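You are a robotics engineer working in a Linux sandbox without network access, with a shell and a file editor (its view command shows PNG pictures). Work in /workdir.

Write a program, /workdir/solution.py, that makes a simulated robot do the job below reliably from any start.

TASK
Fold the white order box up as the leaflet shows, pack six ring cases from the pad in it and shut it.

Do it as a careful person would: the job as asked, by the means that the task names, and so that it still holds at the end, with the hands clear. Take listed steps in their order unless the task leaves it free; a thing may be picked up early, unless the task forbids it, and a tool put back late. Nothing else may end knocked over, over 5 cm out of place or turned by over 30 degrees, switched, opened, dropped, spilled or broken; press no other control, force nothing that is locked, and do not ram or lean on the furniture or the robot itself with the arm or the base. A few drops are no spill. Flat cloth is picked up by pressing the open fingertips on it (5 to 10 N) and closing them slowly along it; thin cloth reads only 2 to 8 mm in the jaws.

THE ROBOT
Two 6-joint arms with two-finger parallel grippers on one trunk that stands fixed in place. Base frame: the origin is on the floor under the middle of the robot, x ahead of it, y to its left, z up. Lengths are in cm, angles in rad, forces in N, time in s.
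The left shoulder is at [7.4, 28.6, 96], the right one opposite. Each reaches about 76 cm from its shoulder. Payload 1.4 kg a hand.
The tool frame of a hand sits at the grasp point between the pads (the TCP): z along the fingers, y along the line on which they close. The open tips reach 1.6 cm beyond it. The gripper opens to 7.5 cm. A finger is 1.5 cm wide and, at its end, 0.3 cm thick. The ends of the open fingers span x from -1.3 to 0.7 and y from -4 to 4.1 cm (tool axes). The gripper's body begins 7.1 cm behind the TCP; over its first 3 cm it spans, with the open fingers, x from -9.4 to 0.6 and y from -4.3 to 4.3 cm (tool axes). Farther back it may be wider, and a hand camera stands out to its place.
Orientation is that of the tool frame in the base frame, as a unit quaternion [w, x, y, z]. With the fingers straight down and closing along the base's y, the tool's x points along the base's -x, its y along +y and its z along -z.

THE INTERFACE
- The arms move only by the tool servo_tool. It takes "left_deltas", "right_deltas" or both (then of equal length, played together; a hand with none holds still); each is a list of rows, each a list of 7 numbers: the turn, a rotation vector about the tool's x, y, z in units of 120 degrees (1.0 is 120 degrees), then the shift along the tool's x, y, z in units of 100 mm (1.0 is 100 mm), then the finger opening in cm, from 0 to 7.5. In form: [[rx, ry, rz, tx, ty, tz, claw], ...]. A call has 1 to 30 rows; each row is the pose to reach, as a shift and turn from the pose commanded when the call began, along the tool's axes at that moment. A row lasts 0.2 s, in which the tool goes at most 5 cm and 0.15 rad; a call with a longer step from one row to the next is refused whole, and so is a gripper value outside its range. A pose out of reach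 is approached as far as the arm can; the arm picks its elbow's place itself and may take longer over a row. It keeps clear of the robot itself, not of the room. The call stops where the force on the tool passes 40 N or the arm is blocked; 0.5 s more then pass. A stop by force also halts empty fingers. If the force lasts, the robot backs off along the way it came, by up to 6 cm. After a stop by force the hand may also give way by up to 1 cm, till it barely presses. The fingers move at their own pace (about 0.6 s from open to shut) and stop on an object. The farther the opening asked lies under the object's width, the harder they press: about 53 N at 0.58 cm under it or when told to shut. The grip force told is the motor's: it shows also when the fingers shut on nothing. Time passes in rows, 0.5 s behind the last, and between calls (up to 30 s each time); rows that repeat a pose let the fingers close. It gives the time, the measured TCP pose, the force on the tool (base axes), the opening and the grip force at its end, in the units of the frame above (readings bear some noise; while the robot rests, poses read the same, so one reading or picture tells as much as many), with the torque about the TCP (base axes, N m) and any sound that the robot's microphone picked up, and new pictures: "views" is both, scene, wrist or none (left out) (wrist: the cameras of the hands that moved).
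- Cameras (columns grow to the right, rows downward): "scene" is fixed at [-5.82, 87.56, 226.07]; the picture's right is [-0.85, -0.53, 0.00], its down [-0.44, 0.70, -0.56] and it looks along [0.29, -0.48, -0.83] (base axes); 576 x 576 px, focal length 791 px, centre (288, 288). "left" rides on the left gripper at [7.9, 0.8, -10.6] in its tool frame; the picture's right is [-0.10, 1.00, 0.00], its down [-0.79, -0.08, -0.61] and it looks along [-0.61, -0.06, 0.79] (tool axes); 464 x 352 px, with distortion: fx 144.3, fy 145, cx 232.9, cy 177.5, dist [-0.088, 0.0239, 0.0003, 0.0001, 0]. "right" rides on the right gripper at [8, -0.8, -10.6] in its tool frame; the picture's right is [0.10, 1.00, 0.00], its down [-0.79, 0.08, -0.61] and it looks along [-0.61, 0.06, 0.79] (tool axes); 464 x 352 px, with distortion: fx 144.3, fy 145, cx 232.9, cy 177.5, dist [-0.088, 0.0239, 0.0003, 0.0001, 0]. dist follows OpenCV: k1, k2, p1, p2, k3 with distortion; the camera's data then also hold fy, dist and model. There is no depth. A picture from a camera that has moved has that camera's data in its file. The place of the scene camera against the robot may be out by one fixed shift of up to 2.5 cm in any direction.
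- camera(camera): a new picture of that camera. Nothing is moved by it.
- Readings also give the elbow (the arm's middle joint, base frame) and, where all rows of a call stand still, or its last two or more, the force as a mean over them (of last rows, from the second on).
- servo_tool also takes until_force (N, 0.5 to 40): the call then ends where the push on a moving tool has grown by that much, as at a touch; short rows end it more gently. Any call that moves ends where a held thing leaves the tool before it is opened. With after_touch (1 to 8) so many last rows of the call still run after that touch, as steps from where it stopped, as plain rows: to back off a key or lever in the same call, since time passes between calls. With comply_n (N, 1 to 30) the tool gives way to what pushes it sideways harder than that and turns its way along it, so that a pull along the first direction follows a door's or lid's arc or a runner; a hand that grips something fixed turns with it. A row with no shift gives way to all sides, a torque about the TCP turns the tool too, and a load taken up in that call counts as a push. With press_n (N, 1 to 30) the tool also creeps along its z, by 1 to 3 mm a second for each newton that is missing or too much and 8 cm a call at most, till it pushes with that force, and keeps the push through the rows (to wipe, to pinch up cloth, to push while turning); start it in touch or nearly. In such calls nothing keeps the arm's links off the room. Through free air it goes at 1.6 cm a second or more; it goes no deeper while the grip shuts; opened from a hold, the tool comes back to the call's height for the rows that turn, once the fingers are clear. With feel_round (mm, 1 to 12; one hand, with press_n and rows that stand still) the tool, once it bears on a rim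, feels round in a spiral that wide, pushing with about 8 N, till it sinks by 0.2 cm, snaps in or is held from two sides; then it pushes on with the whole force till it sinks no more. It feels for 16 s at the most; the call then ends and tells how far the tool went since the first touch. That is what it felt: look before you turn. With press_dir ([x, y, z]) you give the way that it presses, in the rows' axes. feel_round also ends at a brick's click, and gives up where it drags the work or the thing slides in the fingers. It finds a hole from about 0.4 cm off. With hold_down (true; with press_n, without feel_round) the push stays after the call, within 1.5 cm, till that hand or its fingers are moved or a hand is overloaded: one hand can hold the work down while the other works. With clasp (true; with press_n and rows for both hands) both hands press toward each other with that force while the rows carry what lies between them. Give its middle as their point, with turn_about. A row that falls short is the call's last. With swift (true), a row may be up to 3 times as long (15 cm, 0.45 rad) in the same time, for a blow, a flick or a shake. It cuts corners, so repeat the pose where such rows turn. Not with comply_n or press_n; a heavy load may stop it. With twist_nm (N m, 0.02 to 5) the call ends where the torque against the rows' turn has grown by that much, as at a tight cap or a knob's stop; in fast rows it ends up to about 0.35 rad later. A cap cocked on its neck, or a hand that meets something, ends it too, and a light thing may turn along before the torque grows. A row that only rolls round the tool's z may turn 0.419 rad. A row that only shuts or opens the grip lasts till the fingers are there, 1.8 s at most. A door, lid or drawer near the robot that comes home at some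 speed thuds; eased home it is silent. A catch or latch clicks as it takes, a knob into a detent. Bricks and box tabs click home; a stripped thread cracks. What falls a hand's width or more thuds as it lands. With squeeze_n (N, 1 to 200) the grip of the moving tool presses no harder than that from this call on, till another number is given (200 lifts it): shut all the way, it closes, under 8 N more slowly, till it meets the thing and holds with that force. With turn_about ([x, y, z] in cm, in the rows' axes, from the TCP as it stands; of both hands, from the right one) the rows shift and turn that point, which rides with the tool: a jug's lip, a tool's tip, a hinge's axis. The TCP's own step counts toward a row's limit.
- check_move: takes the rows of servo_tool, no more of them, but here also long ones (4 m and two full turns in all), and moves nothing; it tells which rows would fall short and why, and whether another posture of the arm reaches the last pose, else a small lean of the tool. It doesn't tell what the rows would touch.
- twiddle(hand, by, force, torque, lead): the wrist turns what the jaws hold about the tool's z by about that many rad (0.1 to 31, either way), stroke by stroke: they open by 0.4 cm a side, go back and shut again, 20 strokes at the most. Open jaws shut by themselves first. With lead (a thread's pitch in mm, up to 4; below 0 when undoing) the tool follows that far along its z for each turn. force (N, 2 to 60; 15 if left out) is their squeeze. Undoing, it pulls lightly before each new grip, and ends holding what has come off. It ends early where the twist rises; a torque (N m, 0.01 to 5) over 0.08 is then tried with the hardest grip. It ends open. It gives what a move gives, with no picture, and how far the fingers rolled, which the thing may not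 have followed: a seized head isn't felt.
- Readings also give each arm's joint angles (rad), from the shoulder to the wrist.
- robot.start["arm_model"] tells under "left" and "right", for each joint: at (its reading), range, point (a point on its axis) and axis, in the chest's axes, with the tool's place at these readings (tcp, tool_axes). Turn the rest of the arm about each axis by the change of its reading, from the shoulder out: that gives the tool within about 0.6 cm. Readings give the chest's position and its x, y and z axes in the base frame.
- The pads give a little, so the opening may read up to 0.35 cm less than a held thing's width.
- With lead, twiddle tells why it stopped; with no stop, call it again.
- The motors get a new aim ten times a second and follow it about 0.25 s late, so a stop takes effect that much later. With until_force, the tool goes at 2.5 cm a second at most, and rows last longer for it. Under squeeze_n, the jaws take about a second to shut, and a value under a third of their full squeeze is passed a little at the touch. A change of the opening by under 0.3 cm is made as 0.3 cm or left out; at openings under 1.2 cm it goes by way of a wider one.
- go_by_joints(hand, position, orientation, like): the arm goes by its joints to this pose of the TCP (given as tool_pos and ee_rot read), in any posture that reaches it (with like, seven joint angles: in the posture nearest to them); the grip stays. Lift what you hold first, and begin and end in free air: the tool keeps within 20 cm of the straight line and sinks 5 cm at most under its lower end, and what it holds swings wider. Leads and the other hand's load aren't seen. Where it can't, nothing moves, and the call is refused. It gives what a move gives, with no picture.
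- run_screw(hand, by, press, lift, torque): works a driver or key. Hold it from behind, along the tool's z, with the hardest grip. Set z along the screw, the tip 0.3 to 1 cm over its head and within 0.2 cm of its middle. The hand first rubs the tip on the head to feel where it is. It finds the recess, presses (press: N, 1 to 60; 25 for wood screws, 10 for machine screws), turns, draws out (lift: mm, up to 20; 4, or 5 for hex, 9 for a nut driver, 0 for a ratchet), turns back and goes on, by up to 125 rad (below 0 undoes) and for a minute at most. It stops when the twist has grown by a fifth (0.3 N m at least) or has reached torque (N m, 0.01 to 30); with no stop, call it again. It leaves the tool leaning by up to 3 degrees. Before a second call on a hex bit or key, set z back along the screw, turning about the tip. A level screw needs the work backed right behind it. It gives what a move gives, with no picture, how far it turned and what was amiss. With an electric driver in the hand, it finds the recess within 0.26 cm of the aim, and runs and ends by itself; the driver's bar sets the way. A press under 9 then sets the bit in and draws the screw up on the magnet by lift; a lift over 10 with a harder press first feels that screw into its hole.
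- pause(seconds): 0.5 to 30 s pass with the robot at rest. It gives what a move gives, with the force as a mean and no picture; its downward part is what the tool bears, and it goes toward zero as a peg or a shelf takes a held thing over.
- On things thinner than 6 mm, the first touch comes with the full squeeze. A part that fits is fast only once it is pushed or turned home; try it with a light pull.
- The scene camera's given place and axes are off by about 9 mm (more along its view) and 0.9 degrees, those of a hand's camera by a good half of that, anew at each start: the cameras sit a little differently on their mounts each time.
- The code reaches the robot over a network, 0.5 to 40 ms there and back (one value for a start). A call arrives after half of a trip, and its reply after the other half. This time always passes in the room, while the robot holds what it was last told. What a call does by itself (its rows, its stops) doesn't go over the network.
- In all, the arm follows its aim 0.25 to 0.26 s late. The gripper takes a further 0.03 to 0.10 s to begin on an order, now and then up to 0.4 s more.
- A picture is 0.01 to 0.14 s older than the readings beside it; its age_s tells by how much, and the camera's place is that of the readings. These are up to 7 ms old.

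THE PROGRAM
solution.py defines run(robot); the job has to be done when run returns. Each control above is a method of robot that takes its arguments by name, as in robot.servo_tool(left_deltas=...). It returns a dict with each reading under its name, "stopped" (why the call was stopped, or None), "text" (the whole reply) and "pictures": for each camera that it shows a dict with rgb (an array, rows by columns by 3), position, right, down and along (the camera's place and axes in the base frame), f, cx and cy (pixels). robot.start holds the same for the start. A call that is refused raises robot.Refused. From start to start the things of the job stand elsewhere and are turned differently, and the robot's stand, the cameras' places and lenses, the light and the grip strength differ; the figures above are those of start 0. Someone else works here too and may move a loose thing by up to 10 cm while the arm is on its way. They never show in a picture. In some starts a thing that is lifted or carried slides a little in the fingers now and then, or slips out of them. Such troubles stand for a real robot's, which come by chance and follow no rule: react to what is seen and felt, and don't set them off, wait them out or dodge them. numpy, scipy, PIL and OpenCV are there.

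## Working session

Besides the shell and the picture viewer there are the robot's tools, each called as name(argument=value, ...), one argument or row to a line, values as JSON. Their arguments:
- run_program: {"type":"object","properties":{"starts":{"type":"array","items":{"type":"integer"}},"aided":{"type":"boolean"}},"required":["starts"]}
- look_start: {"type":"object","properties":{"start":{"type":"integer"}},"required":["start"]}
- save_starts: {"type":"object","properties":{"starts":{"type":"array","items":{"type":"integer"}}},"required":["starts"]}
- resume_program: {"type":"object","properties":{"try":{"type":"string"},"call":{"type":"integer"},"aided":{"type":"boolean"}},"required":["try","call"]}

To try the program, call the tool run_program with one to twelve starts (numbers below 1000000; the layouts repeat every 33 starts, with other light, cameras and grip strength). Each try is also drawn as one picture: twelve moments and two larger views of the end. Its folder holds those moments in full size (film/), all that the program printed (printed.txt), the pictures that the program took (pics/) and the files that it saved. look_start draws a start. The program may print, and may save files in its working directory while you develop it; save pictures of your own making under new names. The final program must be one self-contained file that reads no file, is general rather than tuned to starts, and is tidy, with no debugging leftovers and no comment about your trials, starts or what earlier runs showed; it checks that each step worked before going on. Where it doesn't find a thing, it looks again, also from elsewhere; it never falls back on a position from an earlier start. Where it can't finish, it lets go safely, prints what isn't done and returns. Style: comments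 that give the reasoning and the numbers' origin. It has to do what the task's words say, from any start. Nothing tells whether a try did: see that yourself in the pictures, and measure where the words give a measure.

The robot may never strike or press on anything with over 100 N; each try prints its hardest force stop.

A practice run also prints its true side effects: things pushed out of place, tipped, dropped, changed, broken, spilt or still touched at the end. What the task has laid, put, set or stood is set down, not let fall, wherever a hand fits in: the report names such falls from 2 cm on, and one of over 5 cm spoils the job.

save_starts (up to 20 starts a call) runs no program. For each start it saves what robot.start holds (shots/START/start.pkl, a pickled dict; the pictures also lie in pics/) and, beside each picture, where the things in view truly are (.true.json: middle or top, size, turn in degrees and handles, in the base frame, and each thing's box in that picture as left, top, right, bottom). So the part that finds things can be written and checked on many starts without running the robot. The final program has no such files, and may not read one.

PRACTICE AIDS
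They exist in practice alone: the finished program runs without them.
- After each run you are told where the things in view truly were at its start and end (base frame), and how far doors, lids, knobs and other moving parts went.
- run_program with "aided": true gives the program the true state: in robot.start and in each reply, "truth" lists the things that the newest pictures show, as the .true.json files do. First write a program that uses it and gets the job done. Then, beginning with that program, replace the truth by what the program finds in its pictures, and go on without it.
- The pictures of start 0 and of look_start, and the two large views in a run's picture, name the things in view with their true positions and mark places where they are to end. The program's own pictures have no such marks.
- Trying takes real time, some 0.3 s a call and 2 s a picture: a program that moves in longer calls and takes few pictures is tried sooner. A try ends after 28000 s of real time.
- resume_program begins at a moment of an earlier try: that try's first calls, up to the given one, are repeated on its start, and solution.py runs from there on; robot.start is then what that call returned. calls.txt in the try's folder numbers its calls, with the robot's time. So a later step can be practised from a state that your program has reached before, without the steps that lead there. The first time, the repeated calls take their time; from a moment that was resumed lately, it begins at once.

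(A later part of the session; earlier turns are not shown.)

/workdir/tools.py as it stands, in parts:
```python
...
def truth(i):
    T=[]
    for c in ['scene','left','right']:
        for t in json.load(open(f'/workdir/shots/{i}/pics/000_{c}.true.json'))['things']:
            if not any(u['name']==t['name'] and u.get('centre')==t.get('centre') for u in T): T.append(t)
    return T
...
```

```bash
cd /workdir && ls && cat xlib.py
```

```text
exp1.py
exp2.py
exp3.py
exp4.py
exp5.py
exp6.py
exp7.py
exp8.py
pics
runs
sheet.py
shots
solution.py
start0
steps.py
t1.py
t2.py
t3.py
t4.py
t5.py
tmp
tools.py
vis.py
xlib.py
import numpy as np, cv2, pickle, time
from scipy.spatial.transform import Rotation as Rot
np.set_printoptions(precision=2, suppress=True, linewidth=200)
def q2R(q): return Rot.from_quat([q[1],q[2],q[3],q[0]]).as_matrix()
def R2q(R):
    q=Rot.from_matrix(R).as_quat(); return [float(q[3]),float(q[0]),float(q[1]),float(q[2])]
def unit(v):
    v=np.asarray(v,float); return v/np.linalg.norm(v)
def frame(z,y=None,x=None):
    z=unit(z)
    if y is not None:
        y=np.asarray(y,float); y=unit(y-z*(y@z)); x=np.cross(y,z)
    else:
        x=np.asarray(x,float); x=unit(x-z*(x@z)); y=np.cross(z,x)
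    return np.column_stack([x,y,z])
def Rz(a): return Rot.from_euler('z',a,degrees=True).as_matrix()
def Rx(a): return Rot.from_euler('x',a,degrees=True).as_matrix()
def Ry(a): return Rot.from_euler('y',a,degrees=True).as_matrix()
DOWN=np.diag([-1.,1,-1])
class X:
    def __init__(s,robot):
        s.r=robot; s.last=robot.start
        s.cmd={h:(np.array(s.last[h+'_tool_pos']),q2R(s.last[h+'_ee_rot'])) for h in('left','right')}
        s.claw={h:min(7.5,s.last[h+'_gripper_width']) for h in('left','right')}
    def pose(s,h): return np.array(s.last[h+'_tool_pos']),q2R(s.last[h+'_ee_rot'])
    def rows(s,h,path,n=None):
        p0,R0=s.cmd[h]; out=[]
        for p,R,c in path:
            out.append(list(Rot.from_matrix(R0.T@R).as_rotvec()/np.radians(120))+list(R0.T@(p-p0)/10)+[c])
        return [[float(v) for v in r] for r in out]
    def line(s,h,p,R=None,c=None,step=3.0,ang=0.12,n=None):
        p0,R0=s.cmd[h]; R=R0 if R is None else R; c=s.claw[h] if c is None else c; p=np.asarray(p,float)
        rv=Rot.from_matrix(R0.T@R).as_rotvec()
        n=n or int(max(1,np.ceil(np.linalg.norm(p-p0)/step),np.ceil(np.linalg.norm(rv)/ang)))
        return [(p0+(p-p0)*k/n,R0@Rot.from_rotvec(rv*k/n).as_matrix(),c) for k in range(1,n+1)]
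    def play(s,paths,**kw):
        n=max(len(p) for p in paths.values())
        for h,p in paths.items():
            m=min(margin(h,a,b) for a,b,_ in p)
            if m<0: print('WARNING margin',h,m)
        for i in range(0,n,30):
            a={}
            for h,p in paths.items():
                seg=(p+[p[-1]]*(n-len(p)))[i:i+30]
                a[h+'_deltas']=s.rows(h,seg); 
                s._n=getattr(s,'_n',{}); s._n[h]=seg[-1]
            k=dict(kw)
            if i+30<n: k.pop('views',None)
            s.last=s.r.servo_tool(**a,**k)
            for h in paths:
                s.cmd[h]=s._n[h][:2]; s.claw[h]=s._n[h][2]
            short=[l for l in s.last['text'].split('\n') if 'out of reach' in l]
            if s.last['stopped'] or short:
                print('STOP',s.last['stopped'],short)
                for h in paths: s.cmd[h]=s.pose(h)
                break
        return s.last
    def move(s,h,p,R=None,c=None,step=3.0,ang=0.12,**kw):
        return s.play({h:s.line(h,p,R,c,step,ang)},**kw)
    def show(s,h,tag=''):
        p,R=s.pose(h); pc,Rc=s.cmd[h]
        print(tag,h[0],s.last['t'],'p',p,'e',p-pc,'r',np.degrees(Rot.from_matrix(R@Rc.T).as_rotvec()).round(1),'F',s.last[h+'_ft_force'],'w',s.last[h+'_gripper_width'],'g',s.last[h+'_grasp_force'])
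QLO=np.array([-2.583,-1.536,0.035,-1.536,0.035,-2.059]); QHI=np.array([3.019,2.059,3.054,1.536,3.107,2.059])
def ik(h,p,R):
    sg=1 if h=='right' else -1
    W=p-4.4*R[:,0]-16.64*R[:,2]-np.array([6,-30*sg,96.])
    az=np.arctan2(W[1],W[0]); er=np.array([np.cos(az),np.sin(az),0]); et=np.array([-er[1],er[0],0])
    z=R[:,2]; ph=np.arctan2(z@er,z[2])%(2*np.pi)
    d=er*np.sin(ph)+np.array([0,0,1.])*np.cos(ph)
    P=W-7.4*d; r=P@er-2.0; hgt=P[2]; D=np.hypot(r,hgt); a,b=26.4,25.23
    c=(D*D-a*a-b*b)/(2*a*b)
    if abs(c)>1: return None
    e=np.arccos(c); q2=np.arctan2(r,hgt)-np.arctan2(b*np.sin(e),a+b*np.cos(e)); q4=e+0.2402; q5=ph-q2-q4
    lat=np.arcsin(np.clip(z@et,-1,1)); q6=np.pi/2+sg*lat*Q6S
    n=np.cross(d,et)
    x0=-n if n@er*0+1 else n
    x0=np.cross(et,d); y0=np.cross(z,x0)
    q7=sg*np.arctan2(R[:,0]@y0,R[:,0]@x0)
    return np.array([sg*az,q2,q4,q5,q6,q7])
Q6S=-1
def margin(h,p,R):
    q=ik(h,np.asarray(p,float),R)
    if q is None: return -1
    return min((q-QLO).min(),(QHI-q).min(),q[2]-0.45)
def tr(r,tag=''):
    T=r.get('truth',[]); s=''
    for t in T:
        n=t['name']
        if n=='white order box': s=f"box {t['centre']} yaw {t['yaw']} tilt {t['tilt']} "+s
        elif 'now' in t: s+=' %s=%.0f'%(''.join(w[0].upper()+w[1:2] for w in n.split()[3:]),t['now'])
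    print('   ',tag,s)
def tipose(tip,R,s=0,w=0,x=-0.3):
    return np.asarray(tip,float)-R@np.array([x,s*w/2,1.6])
def boxframe(r):
    b=[t for t in r['truth'] if t['name']=='white order box'][0]
    B=Rz(b['yaw']); o=np.array(b['centre'][:2]+[75.])
    return B,o
def ang(r,name):
    for t in r['truth']:
        if t['name']=='white order box '+name: return t['now']
def fk(h,q,jac=False):
    sg=1 if h=='right' else -1
    az=sg*q[0]; er=np.array([np.cos(az),np.sin(az),0]); et=np.array([-er[1],er[0],0]); ez=np.array([0,0,1.])
    dv=lambda a:er*np.sin(a)+ez*np.cos(a)
    P1=np.array([6,-30*sg,96.]); P2=P1+2*er; P3=P2+26.4*dv(q[1]); P4=P3+25.23*dv(q[1]+q[2]-.2402)
    d=dv(q[1]+q[2]+q[3]); W=P4+7.4*d; x0=np.cross(et,d); lat=(q[4]-np.pi/2)*sg*Q6S
    z=d*np.cos(lat)+et*np.sin(lat); y0=np.cross(z,x0); x=x0*np.cos(sg*q[5])+y0*np.sin(sg*q[5])
    R=np.column_stack([x,np.cross(z,x),z]); p=W+4.4*x+16.64*z
    if not jac: return p,R
    ax=[sg*ez,et,et,et,-x0*sg*Q6S,sg*z]; pt=[P1,P2,P3,P4,W,W]
    return p,R,np.array([np.r_[np.cross(a,p-o),a] for a,o in zip(ax,pt)]).T
def joints(r,h): return np.delete(np.array(r[h+'_joint angles']),2)
KQ=np.array([75,75,75,10,10,10.])
def loaded(h,p,R,F,at):
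    """command that leaves the tool at (p,R) while it pushes with F at the point 'at'"""
    q=ik(h,p,R)
    if q is None: raise ValueError('reach %s'%p)
    if not np.any(F): return p,R
    _,_,J=fk(h,q,True); F=np.asarray(F,float)
    return fk(h,q+J.T@np.r_[F,np.cross(at-p,F)]/100/KQ)
def densify(start,way):
    out=[]; p0,R0=start
    for p,R,c in way:
        rv=Rot.from_matrix(R0.T@R).as_rotvec()
        n=int(max(1,np.ceil(np.linalg.norm(p-p0)/4.5),np.ceil(np.linalg.norm(rv)/.145)))
        out+=[(p0+(p-p0)*k/n,R0@Rot.from_rotvec(rv*k/n).as_matrix(),c) for k in range(1,n+1)]; p0,R0=p,R
    return out
def run_way(x,h,way,**k): return x.play({h:densify(x.cmd[h],way)},**k)
class Crease:
    def __init__(s,x,h,B,o,at,u,L,sd=None,z0=0.3):
        s.x,s.h,s.L,s.at,s.ub,s.z0=x,h,L,np.array([*at,0.]),np.array([*u,0.]),z0; s.place(B,o)
        if sd is None:
            best=-9
            for sd in(1,-1):
                s.sd=sd; m=min(margin(h,*s.pose(-2,.3,a,7)[:2]) for a in(0,20))
                if m>best: best,b=m,sd
            sd=b
        s.sd=sd
    def place(s,B,o): s.o=o+B@s.at; s.u=B@s.ub; s.B,s.ob=B,o
    def pose(s,u,z,al,w,ref=1,F=0,on=None,c=None):
        """ref: 1 inner tip, 0 middle, -1 outer tip; al>0 leans the hand inward"""
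        a=np.radians(al); ez=np.array([0,0,1.]); cdir=s.u*np.cos(a)+ez*np.sin(a); zt=s.u*np.sin(a)-ez*np.cos(a)
        R=frame(zt,y=s.sd*cdir); mid=s.o+s.u*u+ez*z+cdir*ref*w/2
        p=mid-R@[-.3,0,1.6]; on=ref if on is None else on
        if F: p,R=loaded(s.h,p,R,-F*ez,mid-cdir*on*(w/2+.15))
        return p,R,w if c is None else c
    def now(s):
        r=s.x.last; p,R=s.x.pose(s.h); w=r[s.h+'_gripper_width']; cdir=s.sd*R[:,1]
        t=p+R@[-.3,0,1.6]-cdir*w/2-s.o
        return t@s.u,t[2],np.degrees(np.arcsin(cdir[2])),w
    def go(s,way,tag='',name=None,**k):
        r=run_way(s.x,s.h,way,**k)
        if 'truth' in r and tag:
            old=s.B,s.ob
            try: s.place(*boxframe(r))
            except IndexError: pass
            print(tag,'t',r['t'],'u %.2f z %.2f al %.1f w %.2f'%s.now(),'Fz',r[s.h+'_ft_force'][2],'g',r[s.h+'_grasp_force'],'ang',ang(r,s.name),'moved',(s.ob-old[1])[:2].round(1))
            s.place(*old)
        return r
def travel(x,h,p,R,c=None,**k):
    q0=ik(h,*x.cmd[h]); q1=ik(h,p,R); c=x.claw[h] if c is None else c
    if q0 is None: q0=joints(x.last,h)
    n=int(np.ceil(max(abs(q1-q0)@[.5,.5,.4,.2,.1,0]/.045,(abs(q1-q0)[[0,4,5]].sum()+abs((q1-q0)[1:4].sum()))/.14,1)))
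    return run_way(x,h,[(*fk(h,q0+(q1-q0)*i/n),c) for i in range(1,n+1)],**k)
```

```bash
cd /workdir && cat steps.py && cat exp8.py && cat vis.py && cat tools.py && cat sheet.py
```

```text
def edge_geo(L,d,th):
    return np.array([d+.3+L*np.cos(th)+.15*np.sin(th),L*np.sin(th)-.15*np.cos(th)-.15])
def follow(L,d,th0,a0,al):
    f=lambda a:np.array([-np.sin(np.radians(a)),np.cos(np.radians(a))]); c=lambda a:np.array([np.cos(np.radians(a)),np.sin(np.radians(a))])
    hh=edge_geo(L,d,th0)@f(a0)
    for t in np.radians(np.arange(0,120,.5)):
        if edge_geo(L,d,t)@f(al)>=hh: break
    return edge_geo(L,d,t)@c(al)-edge_geo(L,d,th0)@c(a0)
def setdown(C,F,d,a0=-6):
    P=C.pose; um=3.75-d
    C.go([P(um,1.5,a0,7.5,0)]*2+[P(um,.8,a0,7.5,0),P(um,.2,a0,7.5,0)]+[P(um,.15,a0,7.5,0,F=f*F) for f in(.35,.7,1)],'')
def lift(C,F=18,amax=28,dd=.1,trace=False):
    x=C.x; P=C.pose; h=C.h; L=C.L
    C.place(*boxframe(x.last)); th=np.radians(C.angle())
    w=L*np.cos(th)+dd; um=L*np.cos(th)-w/2; a0=-5
    C.go([P(um,1.5,a0,7.5,0)]*2+[P(um,.8,a0,7.5,0),P(um,.2,a0,7.5,0)]+[P(um,.15,a0,7.5,0,F=f*F) for f in(.35,.7,1)]+[P(um,.15,a0,w,0,F=F)]*2,'close')
    u,z,al,w0=C.now()
    A=list(np.arange(1,amax,7))+[amax]
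    if trace:
        for a in A: C.go([P(u,.3+.3*np.sin(np.radians(a)),a,w,F=F)],'pivot')
    else: C.go([P(u,.3+.3*np.sin(np.radians(a)),a,w,F=F) for a in A+[amax]*4],'pivot')
    u,_,_,w=C.now()
    C.go([P(u,.4,amax,w+1,F=F/2),P(u,.4,amax-7,7.5,F=F/2),P(u,.4,amax/2,7.5,F=5),P(u,1.5,0,7.5)],'open')
def erect(C,F=5):
    x=C.x; P=C.pose; L=C.L; C.place(*boxframe(x.last)); th=np.radians(C.angle())
    hh=L*np.sin(th); d=min(2.4,6.7-L*np.cos(th))
    setdown(C,10,d)
    way=[P(L*np.cos(th)-v,.3,-2.3,v,F=10,on=.3) for v in(6,5)]
    for w in(4.4,3.8,3.2,2.6,2.1,1.7,1.3,.9,.6,.3):
        t=max(th,np.arctan2(hh+.3,w-.3))
        way.append(P(L*np.cos(t)+.15,max(0,L*np.sin(t)-hh),0,w,-1,F=F,on=1))
    way+=[P(0,L-hh+.6,0,0,0)]*3+[P(0,L-hh,0,0,0)]
    r=C.go(way,'erect')
    if r['stopped']: C.go(way[-6:],'erect')
    C.r=L-hh
    return C.angle()>70
def tilt(C,al,hold=8):
    P=C.pose; r=C.r
    C.go([P(-r*np.sin(np.radians(a)),r*np.cos(np.radians(a)),a,0,0,F=3) for a in list(np.linspace(0,al,5)[1:])+[al]*hold],'tilt')
def release(C,al=0):
    P=C.pose; r=C.r
    C.go([P(0,r,0,0,0)]*2+[P(.5,r,0,3,0),P(1,r,0,6,0)]+[P(1,r,0,7.5,0)]*2+[P(1,r+4,0,7.5,0)],'release')
def carry(C,B,o,n=14):
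    B0,o0=C.B,C.ob; rv=Rot.from_matrix(B0.T@B).as_rotvec(); way=[]
    for k in np.r_[np.linspace(0,1,n+1)[1:],1,1]:
        C.place(B0@Rot.from_rotvec(rv*k).as_matrix(),o0+(o-o0)*k); way.append(C.pose(0,C.r,0,0,0))
    C.go(way,'carry')
def crease(x,h,name,at,u,L,**k):
    C=Crease(x,h,*boxframe(x.last),at,u,L,**k); C.name=name; C.angle=lambda:ang(x.last,name); return C
def run(robot):
    x=X(robot); h='left'
    for name,at,u,L,am,tr_ in(('left side',(-10.15,0),(-1,0),4.93,28,1),('left lid wing',(-9.76,22),(-1,0),4.14,28,0),('lid flap',(0,28.35),(0,1),4.0,36,0)):
        C=crease(x,h,name,at,u,L); print(C.sd)
        travel(x,h,*C.pose(-1.8,10,0,7.5),views='both')
        for i in range(2):
            lift(C,amax=am,trace=tr_)
            if erect(C): break
            C.go([C.pose(2,4,0,7.5,0)]*2,'fail')
        release(C)
        C.go([C.pose(-1.8,10,0,7.5)],'')
import numpy as np, cv2
from scipy.spatial.transform import Rotation as Rot
TH=0.3
def _mirror(pts): return [(-x,y) for x,y in pts][::-1]
def _sym(pts): return list(pts)+_mirror(pts)
PANELS={}
def _add(name,parent,pivot,axis,poly): PANELS[name]=(parent,np.array([*pivot,TH/2]),np.array([*axis,0.]),np.array(poly,float))
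_add('base',None,(0,0),(1,0),_sym([(10.15,-8.16),(10.15,8.16)]))
_add('front','base',(0,-8.16),(-1,0),_sym([(10.3,-13.05),(10.3,-8.16)]))
_add('top','front',(0,-13.05),(-1,0),_sym([(9.9,-13.75),(9.9,-13.05)]))
_add('inner','top',(0,-13.75),(-1,0),_sym([(3.85,-18.55),(3.95,-18.85),(7.2,-18.85),(7.3,-18.55),(9.6,-18.55),(9.9,-13.75)]))
_add('back','base',(0,8.16),(1,0),_sym([(10.2,8.16),(10.2,12.96)]))
_add('lid','back',(0,12.96),(1,0),_sym([(9.76,12.96),(9.76,28.35)]))
_add('flap','lid',(0,28.35),(1,0),_sym([(9.22,28.35),(8.1,32.35)]))
for _n,_s in (('R',1),('L',-1)):
    _m=(lambda p:p) if _s>0 else _mirror
    _add('side'+_n,'base',(10.15*_s,0),(0,-_s),_m([(10.15,-7.82),(15.08,-7.82),(15.08,7.82),(10.15,7.82)]))
    _add('earF'+_n,'side'+_n,(0,-7.82),(-1,0),_m([(10.55,-14.0),(13.95,-14.0),(14.9,-12.0),(14.9,-7.82),(10.55,-7.82)]))
    _add('earB'+_n,'side'+_n,(0,7.82),(1,0),_m([(10.55,7.82),(14.9,7.82),(14.9,11.4),(13.95,13.35),(10.55,13.35)]))
    _add('wing'+_n,'lid',(9.76*_s,0),(0,-_s),_m([(9.76,13.6),(11.2,14.2),(12.2,15.3),(13.9,18.2),(13.9,26.0),(9.76,27.6)]))
def panel_poses(ang):
    T={}
    for n,(par,piv,ax,_) in PANELS.items():
        if par is None: T[n]=(np.eye(3),np.zeros(3)); continue
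        R=Rot.from_rotvec(ax*np.radians(ang.get(n,0.))).as_matrix(); Rp,tp=T[par]
        T[n]=(Rp@R,Rp@(piv-R@piv)+tp)
    return T
def cam_project(pic,q):
    z=np.maximum(q[...,2],1e-3); x=q[...,0]/z; y=q[...,1]/z
    if 'dist' in pic:
        k1,k2,p1,p2,_=pic['dist']; r2=np.minimum(x*x+y*y,9); s=1+k1*r2+k2*r2*r2
        x,y=x*s+2*p1*x*y+p2*(r2+2*x*x), y*s+p1*(r2+2*y*y)+2*p2*x*y
    return np.stack([pic['f']*x+pic['cx'],pic.get('fy',pic['f'])*y+pic['cy']],-1)+PIXOFF
PIXOFF=-0.5
def cam_pose(pic):
    R=np.column_stack([pic['right'],pic['down'],pic['along']]); u,_,v=np.linalg.svd(R)
    return u@v,np.array(pic['position'],float)
def inside(poly,xy):
    x,y=xy[:,0:1],xy[:,1:2]; a=poly; b=np.roll(poly,-1,0)
    c=((a[:,1]>y)!=(b[:,1]>y))&(x<(b[:,0]-a[:,0])*(y-a[:,1])/(b[:,1]-a[:,1]+1e-12)+a[:,0])
    return c.sum(1)%2==1
def outline(step=0.5):
    P=[];D=[]
    for n,(_,_,_,poly) in PANELS.items():
        for a,b in zip(poly,np.roll(poly,-1,0)):
            L=np.linalg.norm(b-a); d=(b-a)/L; nr=np.array([d[1],-d[0]]); k=int(L/step)
            if k==0: continue
            p=a+d*((np.arange(k)+.5)/k*L)[:,None]
            ok=np.ones(k,bool)
            for m,(_,_,_,po) in PANELS.items():
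                for o in(.1,.6,1.2): ok&=~inside(po,p+o*nr)
            P+=list(p[ok]); D+=[nr]*ok.sum()
    return np.array(P),np.array(D)
def sample(g,uv):
    uv=uv.astype(np.float32); return cv2.remap(g,uv[...,0],uv[...,1],cv2.INTER_LINEAR,borderMode=cv2.BORDER_REPLICATE)
def fit_flat(pic,Rc,pc,ranges=(14,10,6,4,3,2,2),dbg=None):
    """camera pose (Rc,pc) in the box frame"""
    P,N=outline(); P=np.c_[P,np.full(len(P),TH)]; N=np.c_[N,np.zeros(len(N))]; Tn=np.cross(N,[0,0,1.])
    g=cv2.GaussianBlur(pic['rgb'].astype(np.float32)[:,:,[0,2]].mean(2),(0,0),0.7); H,W=g.shape
    hi=np.percentile(g,90)
    for rg in ranges:
        f=lambda R,p,X:cam_project(pic,(X-p)@R)
        Q=P.copy(); 
        uv=f(Rc,pc,Q); t=f(Rc,pc,Q+.05*Tn)-uv; t/=np.linalg.norm(t,axis=1)[:,None]+1e-9
        n=np.c_[t[:,1],-t[:,0]]; n*=np.sign(((f(Rc,pc,Q+.05*N)-uv)*n).sum(1))[:,None]
        s=np.arange(-rg-1.5,rg+1.6,.25); pr=sample(g,uv[:,None]+n[:,None]*s[None,:,None])
        gr=pr[:,:-4]-pr[:,4:]; sc=s[2:-2]; k=np.argmax(gr[:,4:-4],1)+4; i=np.arange(len(k))
        a,b,c=gr[i,k-1],gr[i,k],gr[i,k+1]; off=sc[k]+.25*np.clip(.5*(a-c)/(a-2*b+c-1e-6),-1,1)
        ok=(((Q-pc)@Rc)[:,2]>2)&(uv[:,0]>3)&(uv[:,0]<W-4)&(uv[:,1]>3)&(uv[:,1]<H-4)&(b>.04*hi)&(pr.min(1)>.3*hi)
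        tgt=uv+n*off[:,None]; x=np.zeros(6)
        def res(x): return ((f(Rc@Rot.from_rotvec(x[:3]).as_matrix(),pc+x[3:],Q[ok])-tgt[ok])*n[ok]).sum(1)
        for it in range(5):
            r=res(x); J=np.column_stack([(res(x+e*1e-4)-r)/1e-4 for e in np.eye(6)])
            w=1/(1+(r/max(.4,rg*.25/(1+it)))**2); x-=np.linalg.solve(J.T@(J*w[:,None])+np.diag([100]*3+[.1]*3),J.T@(w*r))
        r=res(x); Rc=Rc@Rot.from_rotvec(x[:3]).as_matrix(); pc=pc+x[3:]
    return Rc,pc,np.median(abs(r)),ok.sum(),(Q[ok],N[ok],r)
def draw(pic,Rc,pc,ang,s=2):
    im=cv2.resize(pic['rgb'][:,:,::-1],None,fx=s,fy=s,interpolation=cv2.INTER_CUBIC); T=panel_poses(ang)
    for n,(_,_,_,poly) in PANELS.items():
        for a,b in zip(poly,np.roll(poly,-1,0)):
            p=np.linspace(a,b,max(2,int(np.linalg.norm(b-a)*2))); q=((np.c_[p,np.full(len(p),TH)]@T[n][0].T+T[n][1])-pc)@Rc
            for u in cam_project(pic,q[q[:,2]>1]):
                if abs(u).max()<2000: cv2.circle(im,tuple(np.round((u+.5)*s-.5).astype(int)),1,(0,0,255),-1)
    return im
import json,pickle,numpy as np,cv2
np.set_printoptions(precision=2, suppress=True, linewidth=200)
def truth(i):
    T=[]
    for c in ['scene','left','right']:
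        for t in json.load(open(f'/workdir/shots/{i}/pics/000_{c}.true.json'))['things']:
            if not any(u['name']==t['name'] and u.get('centre')==t.get('centre') for u in T): T.append(t)
    return T
def start(i): return pickle.load(open(f'/workdir/shots/{i}/start.pkl','rb'))
def loadpic(path):
    d=json.load(open(path.replace('.png','.json')))
    d={k:(np.array(v) if isinstance(v,list) else v) for k,v in d.items()}
    d['rgb']=cv2.imread(path)[:,:,::-1].copy(); return d
def proj(pic,P):
    R=np.array([pic['right'],pic['down'],pic['along']]); q=(P-pic['position'])@R.T
    x=q[...,0]/q[...,2]; y=q[...,1]/q[...,2]
    if 'dist' in pic:
        k1,k2,p1,p2,k3=pic['dist']; r2=x*x+y*y; s=1+k1*r2+k2*r2**2+k3*r2**3
        x,y=x*s+2*p1*x*y+p2*(r2+2*x*x), y*s+p1*(r2+2*y*y)+2*p2*x*y
    return np.stack([pic['f']*x+pic['cx'],pic.get('fy',pic['f'])*y+pic['cy']],-1)
import sys,cv2,numpy as np,glob,os
def sheet(files,cols=3,w=640,out='/workdir/tmp/a.png',crop=None):
    ims=[]
    for f in files:
        im=cv2.imread(f) if isinstance(f,str) else f
        if crop: im=im[crop[1]:crop[3],crop[0]:crop[2]]
        im=cv2.resize(im,(w,int(im.shape[0]*w/im.shape[1])),interpolation=cv2.INTER_CUBIC if w>im.shape[1] else cv2.INTER_AREA)
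        if isinstance(f,str): cv2.putText(im,os.path.basename(f)[:-4],(3,14),0,.5,(0,255,255),1)
        ims.append(im)
    rows=[]
    for i in range(0,len(ims),cols):
        r=ims[i:i+cols]; h=max(x.shape[0] for x in r)
        r=[np.pad(x,((0,h-x.shape[0]),(0,0),(0,0))) for x in r]+[np.zeros((h,w,3),np.uint8)]*(cols-len(r))
        rows.append(np.hstack(r))
    cv2.imwrite(out,np.vstack(rows))
if __name__=='__main__':
    run=sorted(glob.glob(f'/workdir/runs/{sys.argv[1]}*'))[-1]
    cols,w=int(sys.argv[2]),int(sys.argv[3]); a=sys.argv[4:]; crop=None
    if a[0].startswith('c='): crop=[int(v) for v in a[0][2:].split(',')]; a=a[1:]
    fs=[]
    for p in a: fs+=sorted(glob.glob(f'{run}/pics/{p}*.png'))
    sheet(fs,cols,w,crop=crop)
```

View /workdir/start0/pics/000_scene.png

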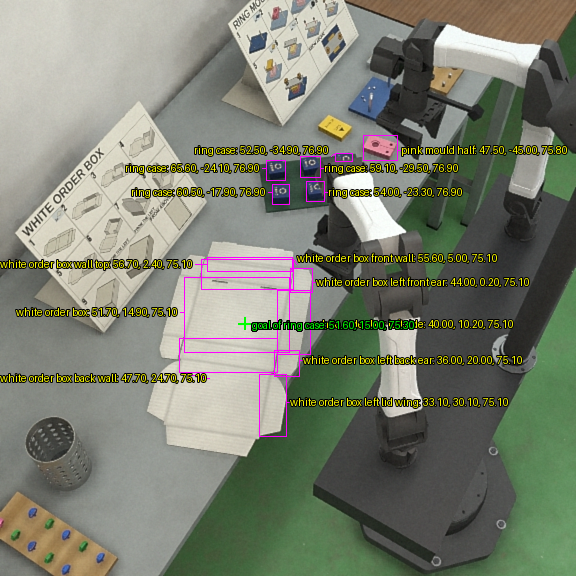

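```bash
cd /workdir && ls pics | head -30; ls runs; ls runs/024_start7 runs/024_start7/pics; cat runs/024_start7/printed.txt; python3 -c "
from tools import *
for t in truth(7): print(t)"
```

```text
003_start0
004_start11
005_start11
006_start11
007_start11
008_start11
009_start11
010_start11
011_start11
012_start11
013_start11
014_start11
015_start11
016_start11
017_start11
018_start11
019_start11
020_start11
021_start7
022_start7
023_start7
024_start7
runs/024_start7:
calls.txt
film
film.png
pics
printed.txt
solution.py

runs/024_start7/pics:
000_left.json
000_left.png
000_right.json
000_right.png
000_scene.json
000_scene.png
001_left.json
001_left.png
001_scene.json
001_scene.png
016_left.json
016_left.png
016_scene.json
016_scene.png
026_left.json
026_left.png
026_scene.json
026_scene.png
-1
close t 6.0 u -0.37 z 0.30 al -5.6 w 5.21 Fz 14.8 g 10.1 ang 0.6 moved [0.1 0. ]
pivot t 6.8 u -0.34 z 0.16 al 1.2 w 5.18 Fz 16.6 g 8.2 ang 6.7 moved [0.1 0. ]
pivot t 7.6 u -0.47 z 0.09 al 7.7 w 5.15 Fz 16.5 g 6.9 ang 14.0 moved [0.1 0. ]
pivot t 8.3 u -0.52 z -0.00 al 14.3 w 5.10 Fz 16.0 g 5.0 ang 21.6 moved [0.1 0. ]
pivot t 9.0 u -0.57 z -0.07 al 20.9 w 5.07 Fz 14.9 g 3.6 ang 29.0 moved [0.1 0. ]
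pivot t 9.8 u -0.55 z -0.16 al 27.1 w 5.04 Fz 16.1 g 1.1 ang 35.4 moved [0.1 0. ]
open t 11.3 u -0.72 z 1.37 al 0.3 w 7.50 Fz -1.0 g 0.0 ang 11.5 moved [0.1 0. ]
erect t 17.1 u -0.03 z 4.24 al -1.1 w 0.34 Fz 1.5 g 11.9 ang 83.8 moved [0.6 0.1]
release t 19.0 u -0.56 z 7.62 al 0.2 w 7.48 Fz -1.5 g 0.0 ang 42.5 moved [2.1 0.1]
1
close t 27.6 u -0.26 z 0.10 al -3.9 w 4.54 Fz 17.0 g 13.6 ang 0.8 moved [-0.2  0.1]
pivot t 29.9 u -0.45 z -0.09 al 26.9 w 4.34 Fz 16.4 g 4.1 ang 36.6 moved [-0.2  0.1]
open t 31.4 u -0.34 z 1.33 al 0.7 w 7.45 Fz -0.8 g 0.0 ang 13.6 moved [-0.2  0.1]
erect t 37.1 u 0.10 z 3.46 al -0.5 w 0.22 Fz 0.4 g 52.0 ang 89.1 moved [1.  0.2]
release t 39.0 u -1.15 z 6.82 al 0.2 w 7.50 Fz 0.1 g 0.0 ang 45.1 moved [1.5 0.1]
1
close t 47.2 u 0.75 z -0.13 al -2.5 w 4.12 Fz 18.1 g 2.7 ang 0.0 moved [0.1 0.4]
pivot t 49.7 u 0.38 z 0.17 al 34.2 w 3.98 Fz 18.3 g 0.1 ang 0.1 moved [0.1 0.4]
open t 51.5 u 0.36 z 1.45 al 0.2 w 7.48 Fz 0.7 g 0.1 ang 0.2 moved [0.1 0.3]
erect t 57.1 u 0.94 z 3.96 al 0.0 w 0.00 Fz -1.2 g 36.6 ang -0.1 moved [ 0.  -0.9]
fail t 58.1 u -0.99 z 4.08 al 0.2 w 7.48 Fz -0.3 g 0.1 ang -0.1 moved [ 0.  -0.9]
close t 60.6 u 0.30 z -0.13 al -2.7 w 4.20 Fz 16.0 g 2.2 ang 0.4 moved [0.  0.5]
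pivot t 63.1 u -0.17 z 0.14 al 34.1 w 4.06 Fz 18.5 g 0.1 ang 1.4 moved [0.  0.5]
open t 65.0 u -0.05 z 1.71 al 0.5 w 7.50 Fz 0.1 g 0.1 ang 1.4 moved [0.  0.4]
erect t 70.7 u 1.00 z 4.11 al -0.2 w 0.00 Fz -0.3 g 40.0 ang -0.0 moved [ 0.  -0.9]
fail t 71.6 u -0.98 z 4.22 al -0.1 w 7.50 Fz -0.5 g 0.1 ang -0.0 moved [ 0.  -0.9]
release t 73.8 u -2.12 z 7.28 al -0.4 w 7.50 Fz -0.3 g 0.1 ang -0.0 moved [ 0.  -0.9]
{'name': 'white order box', 'centre': [41.9, 16.0, 75.1], 'size': [20.3, 16.3, 0.3], 'yaw': -8.0, 'tilt': 0, 'foot_top_z': [75.0, 75.3], 'box': [202, 285, 340, 395]}
{'name': 'ring case', 'centre': [40.6, -24.7, 76.9], 'size': [4.0, 4.0, 2.6], 'yaw': 99.0, 'tilt': 0, 'foot_top_z': [75.6, 78.2]}
{'name': 'white order box inside', 'top': [41.9, 16.2, 75.3], 'size': [17.6, 12.6], 'yaw': -8.0}
{'name': 'ring case', 'centre': [48.9, -23.0, 76.9], 'size': [4.0, 4.0, 2.6], 'yaw': 107.0, 'tilt': 0, 'foot_top_z': [75.6, 78.2], 'box': [287, 173, 300, 188]}
{'name': 'ring case', 'centre': [57.2, -21.2, 76.9], 'size': [4.0, 4.0, 2.6], 'yaw': 105.0, 'tilt': 0, 'foot_top_z': [75.6, 78.2], 'box': [249, 170, 268, 191]}
{'name': 'ring case', 'centre': [55.5, -13.4, 76.9], 'size': [4.0, 4.0, 2.6], 'yaw': 98.0, 'tilt': 0, 'foot_top_z': [75.6, 78.2], 'box': [243, 194, 265, 217]}
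{'name': 'ring case', 'centre': [38.9, -16.9, 76.9], 'size': [4.0, 4.0, 2.6], 'yaw': 106.0, 'tilt': 0, 'foot_top_z': [75.6, 78.2]}
{'name': 'ring case', 'centre': [47.2, -15.1, 76.9], 'size': [4.0, 4.0, 2.6], 'yaw': 103.0, 'tilt': 0, 'foot_top_z': [75.6, 78.2]}
{'name': 'white order box left front ear', 'centre': [27.9, 7.2, 75.1], 'handles': [[28.5, 4.8, 75.1]], 'moves': 'turns', 'axis': [-0.99, 0.14, 0.0], 'pivot': [28.2, 10.1, 75.1], 'now': -0.0, 'shut_open': [90.0, 0.0], 'box': [341, 301, 370, 333]}
{'name': 'white order box left side', 'centre': [29.4, 17.8, 75.1], 'moves': 'turns', 'axis': [0.14, 0.99, 0.0], 'pivot': [31.8, 17.5, 75.1], 'now': 0.0, 'shut_open': [90.0, 0.0], 'box': [305, 323, 364, 404]}
{'name': 'white order box front wall', 'centre': [40.4, 5.5, 75.1], 'moves': 'turns', 'axis': [-0.99, 0.14, 0.0], 'pivot': [40.7, 7.9, 75.1], 'now': -0.0, 'shut_open': [90.0, 0.0], 'box': [244, 267, 350, 322]}
{'name': 'white order box wall top', 'centre': [40.0, 2.7, 75.1], 'moves': 'turns', 'axis': [-0.99, 0.14, 0.0], 'pivot': [40.0, 3.1, 75.1], 'now': 0.0, 'shut_open': [90.0, 0.0], 'box': [257, 265, 349, 302]}
{'name': 'white order box inner wall', 'centre': [39.6, 0.0, 75.1], 'handles': [[39.4, -1.6, 75.1]], 'moves': 'turns', 'axis': [-0.99, 0.14, 0.0], 'pivot': [39.9, 2.4, 75.1], 'now': 0.0, 'shut_open': [90.0, 0.0], 'box': [259, 250, 356, 300]}
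{'name': 'white order box left back ear', 'centre': [30.9, 28.3, 75.1], 'handles': [[32.2, 30.2, 75.1]], 'moves': 'turns', 'axis': [0.99, -0.14, 0.0], 'pivot': [30.4, 25.6, 75.1], 'now': 0.0, 'shut_open': [90.0, 0.0], 'box': [293, 393, 331, 430]}
{'name': 'white order box back wall', 'centre': [43.4, 26.5, 75.1], 'moves': 'turns', 'axis': [0.99, -0.14, 0.0], 'pivot': [43.0, 24.1, 75.1], 'now': -0.0, 'shut_open': [90.0, 0.0], 'box': [187, 349, 304, 419]}
{'name': 'white order box right front ear', 'centre': [52.8, 3.6, 75.1], 'handles': [[52.1, 1.4, 75.1]], 'moves': 'turns', 'axis': [-0.99, 0.14, 0.0], 'pivot': [53.3, 6.5, 75.1], 'now': -0.0, 'shut_open': [90.0, 0.0], 'box': [223, 258, 256, 285]}
```

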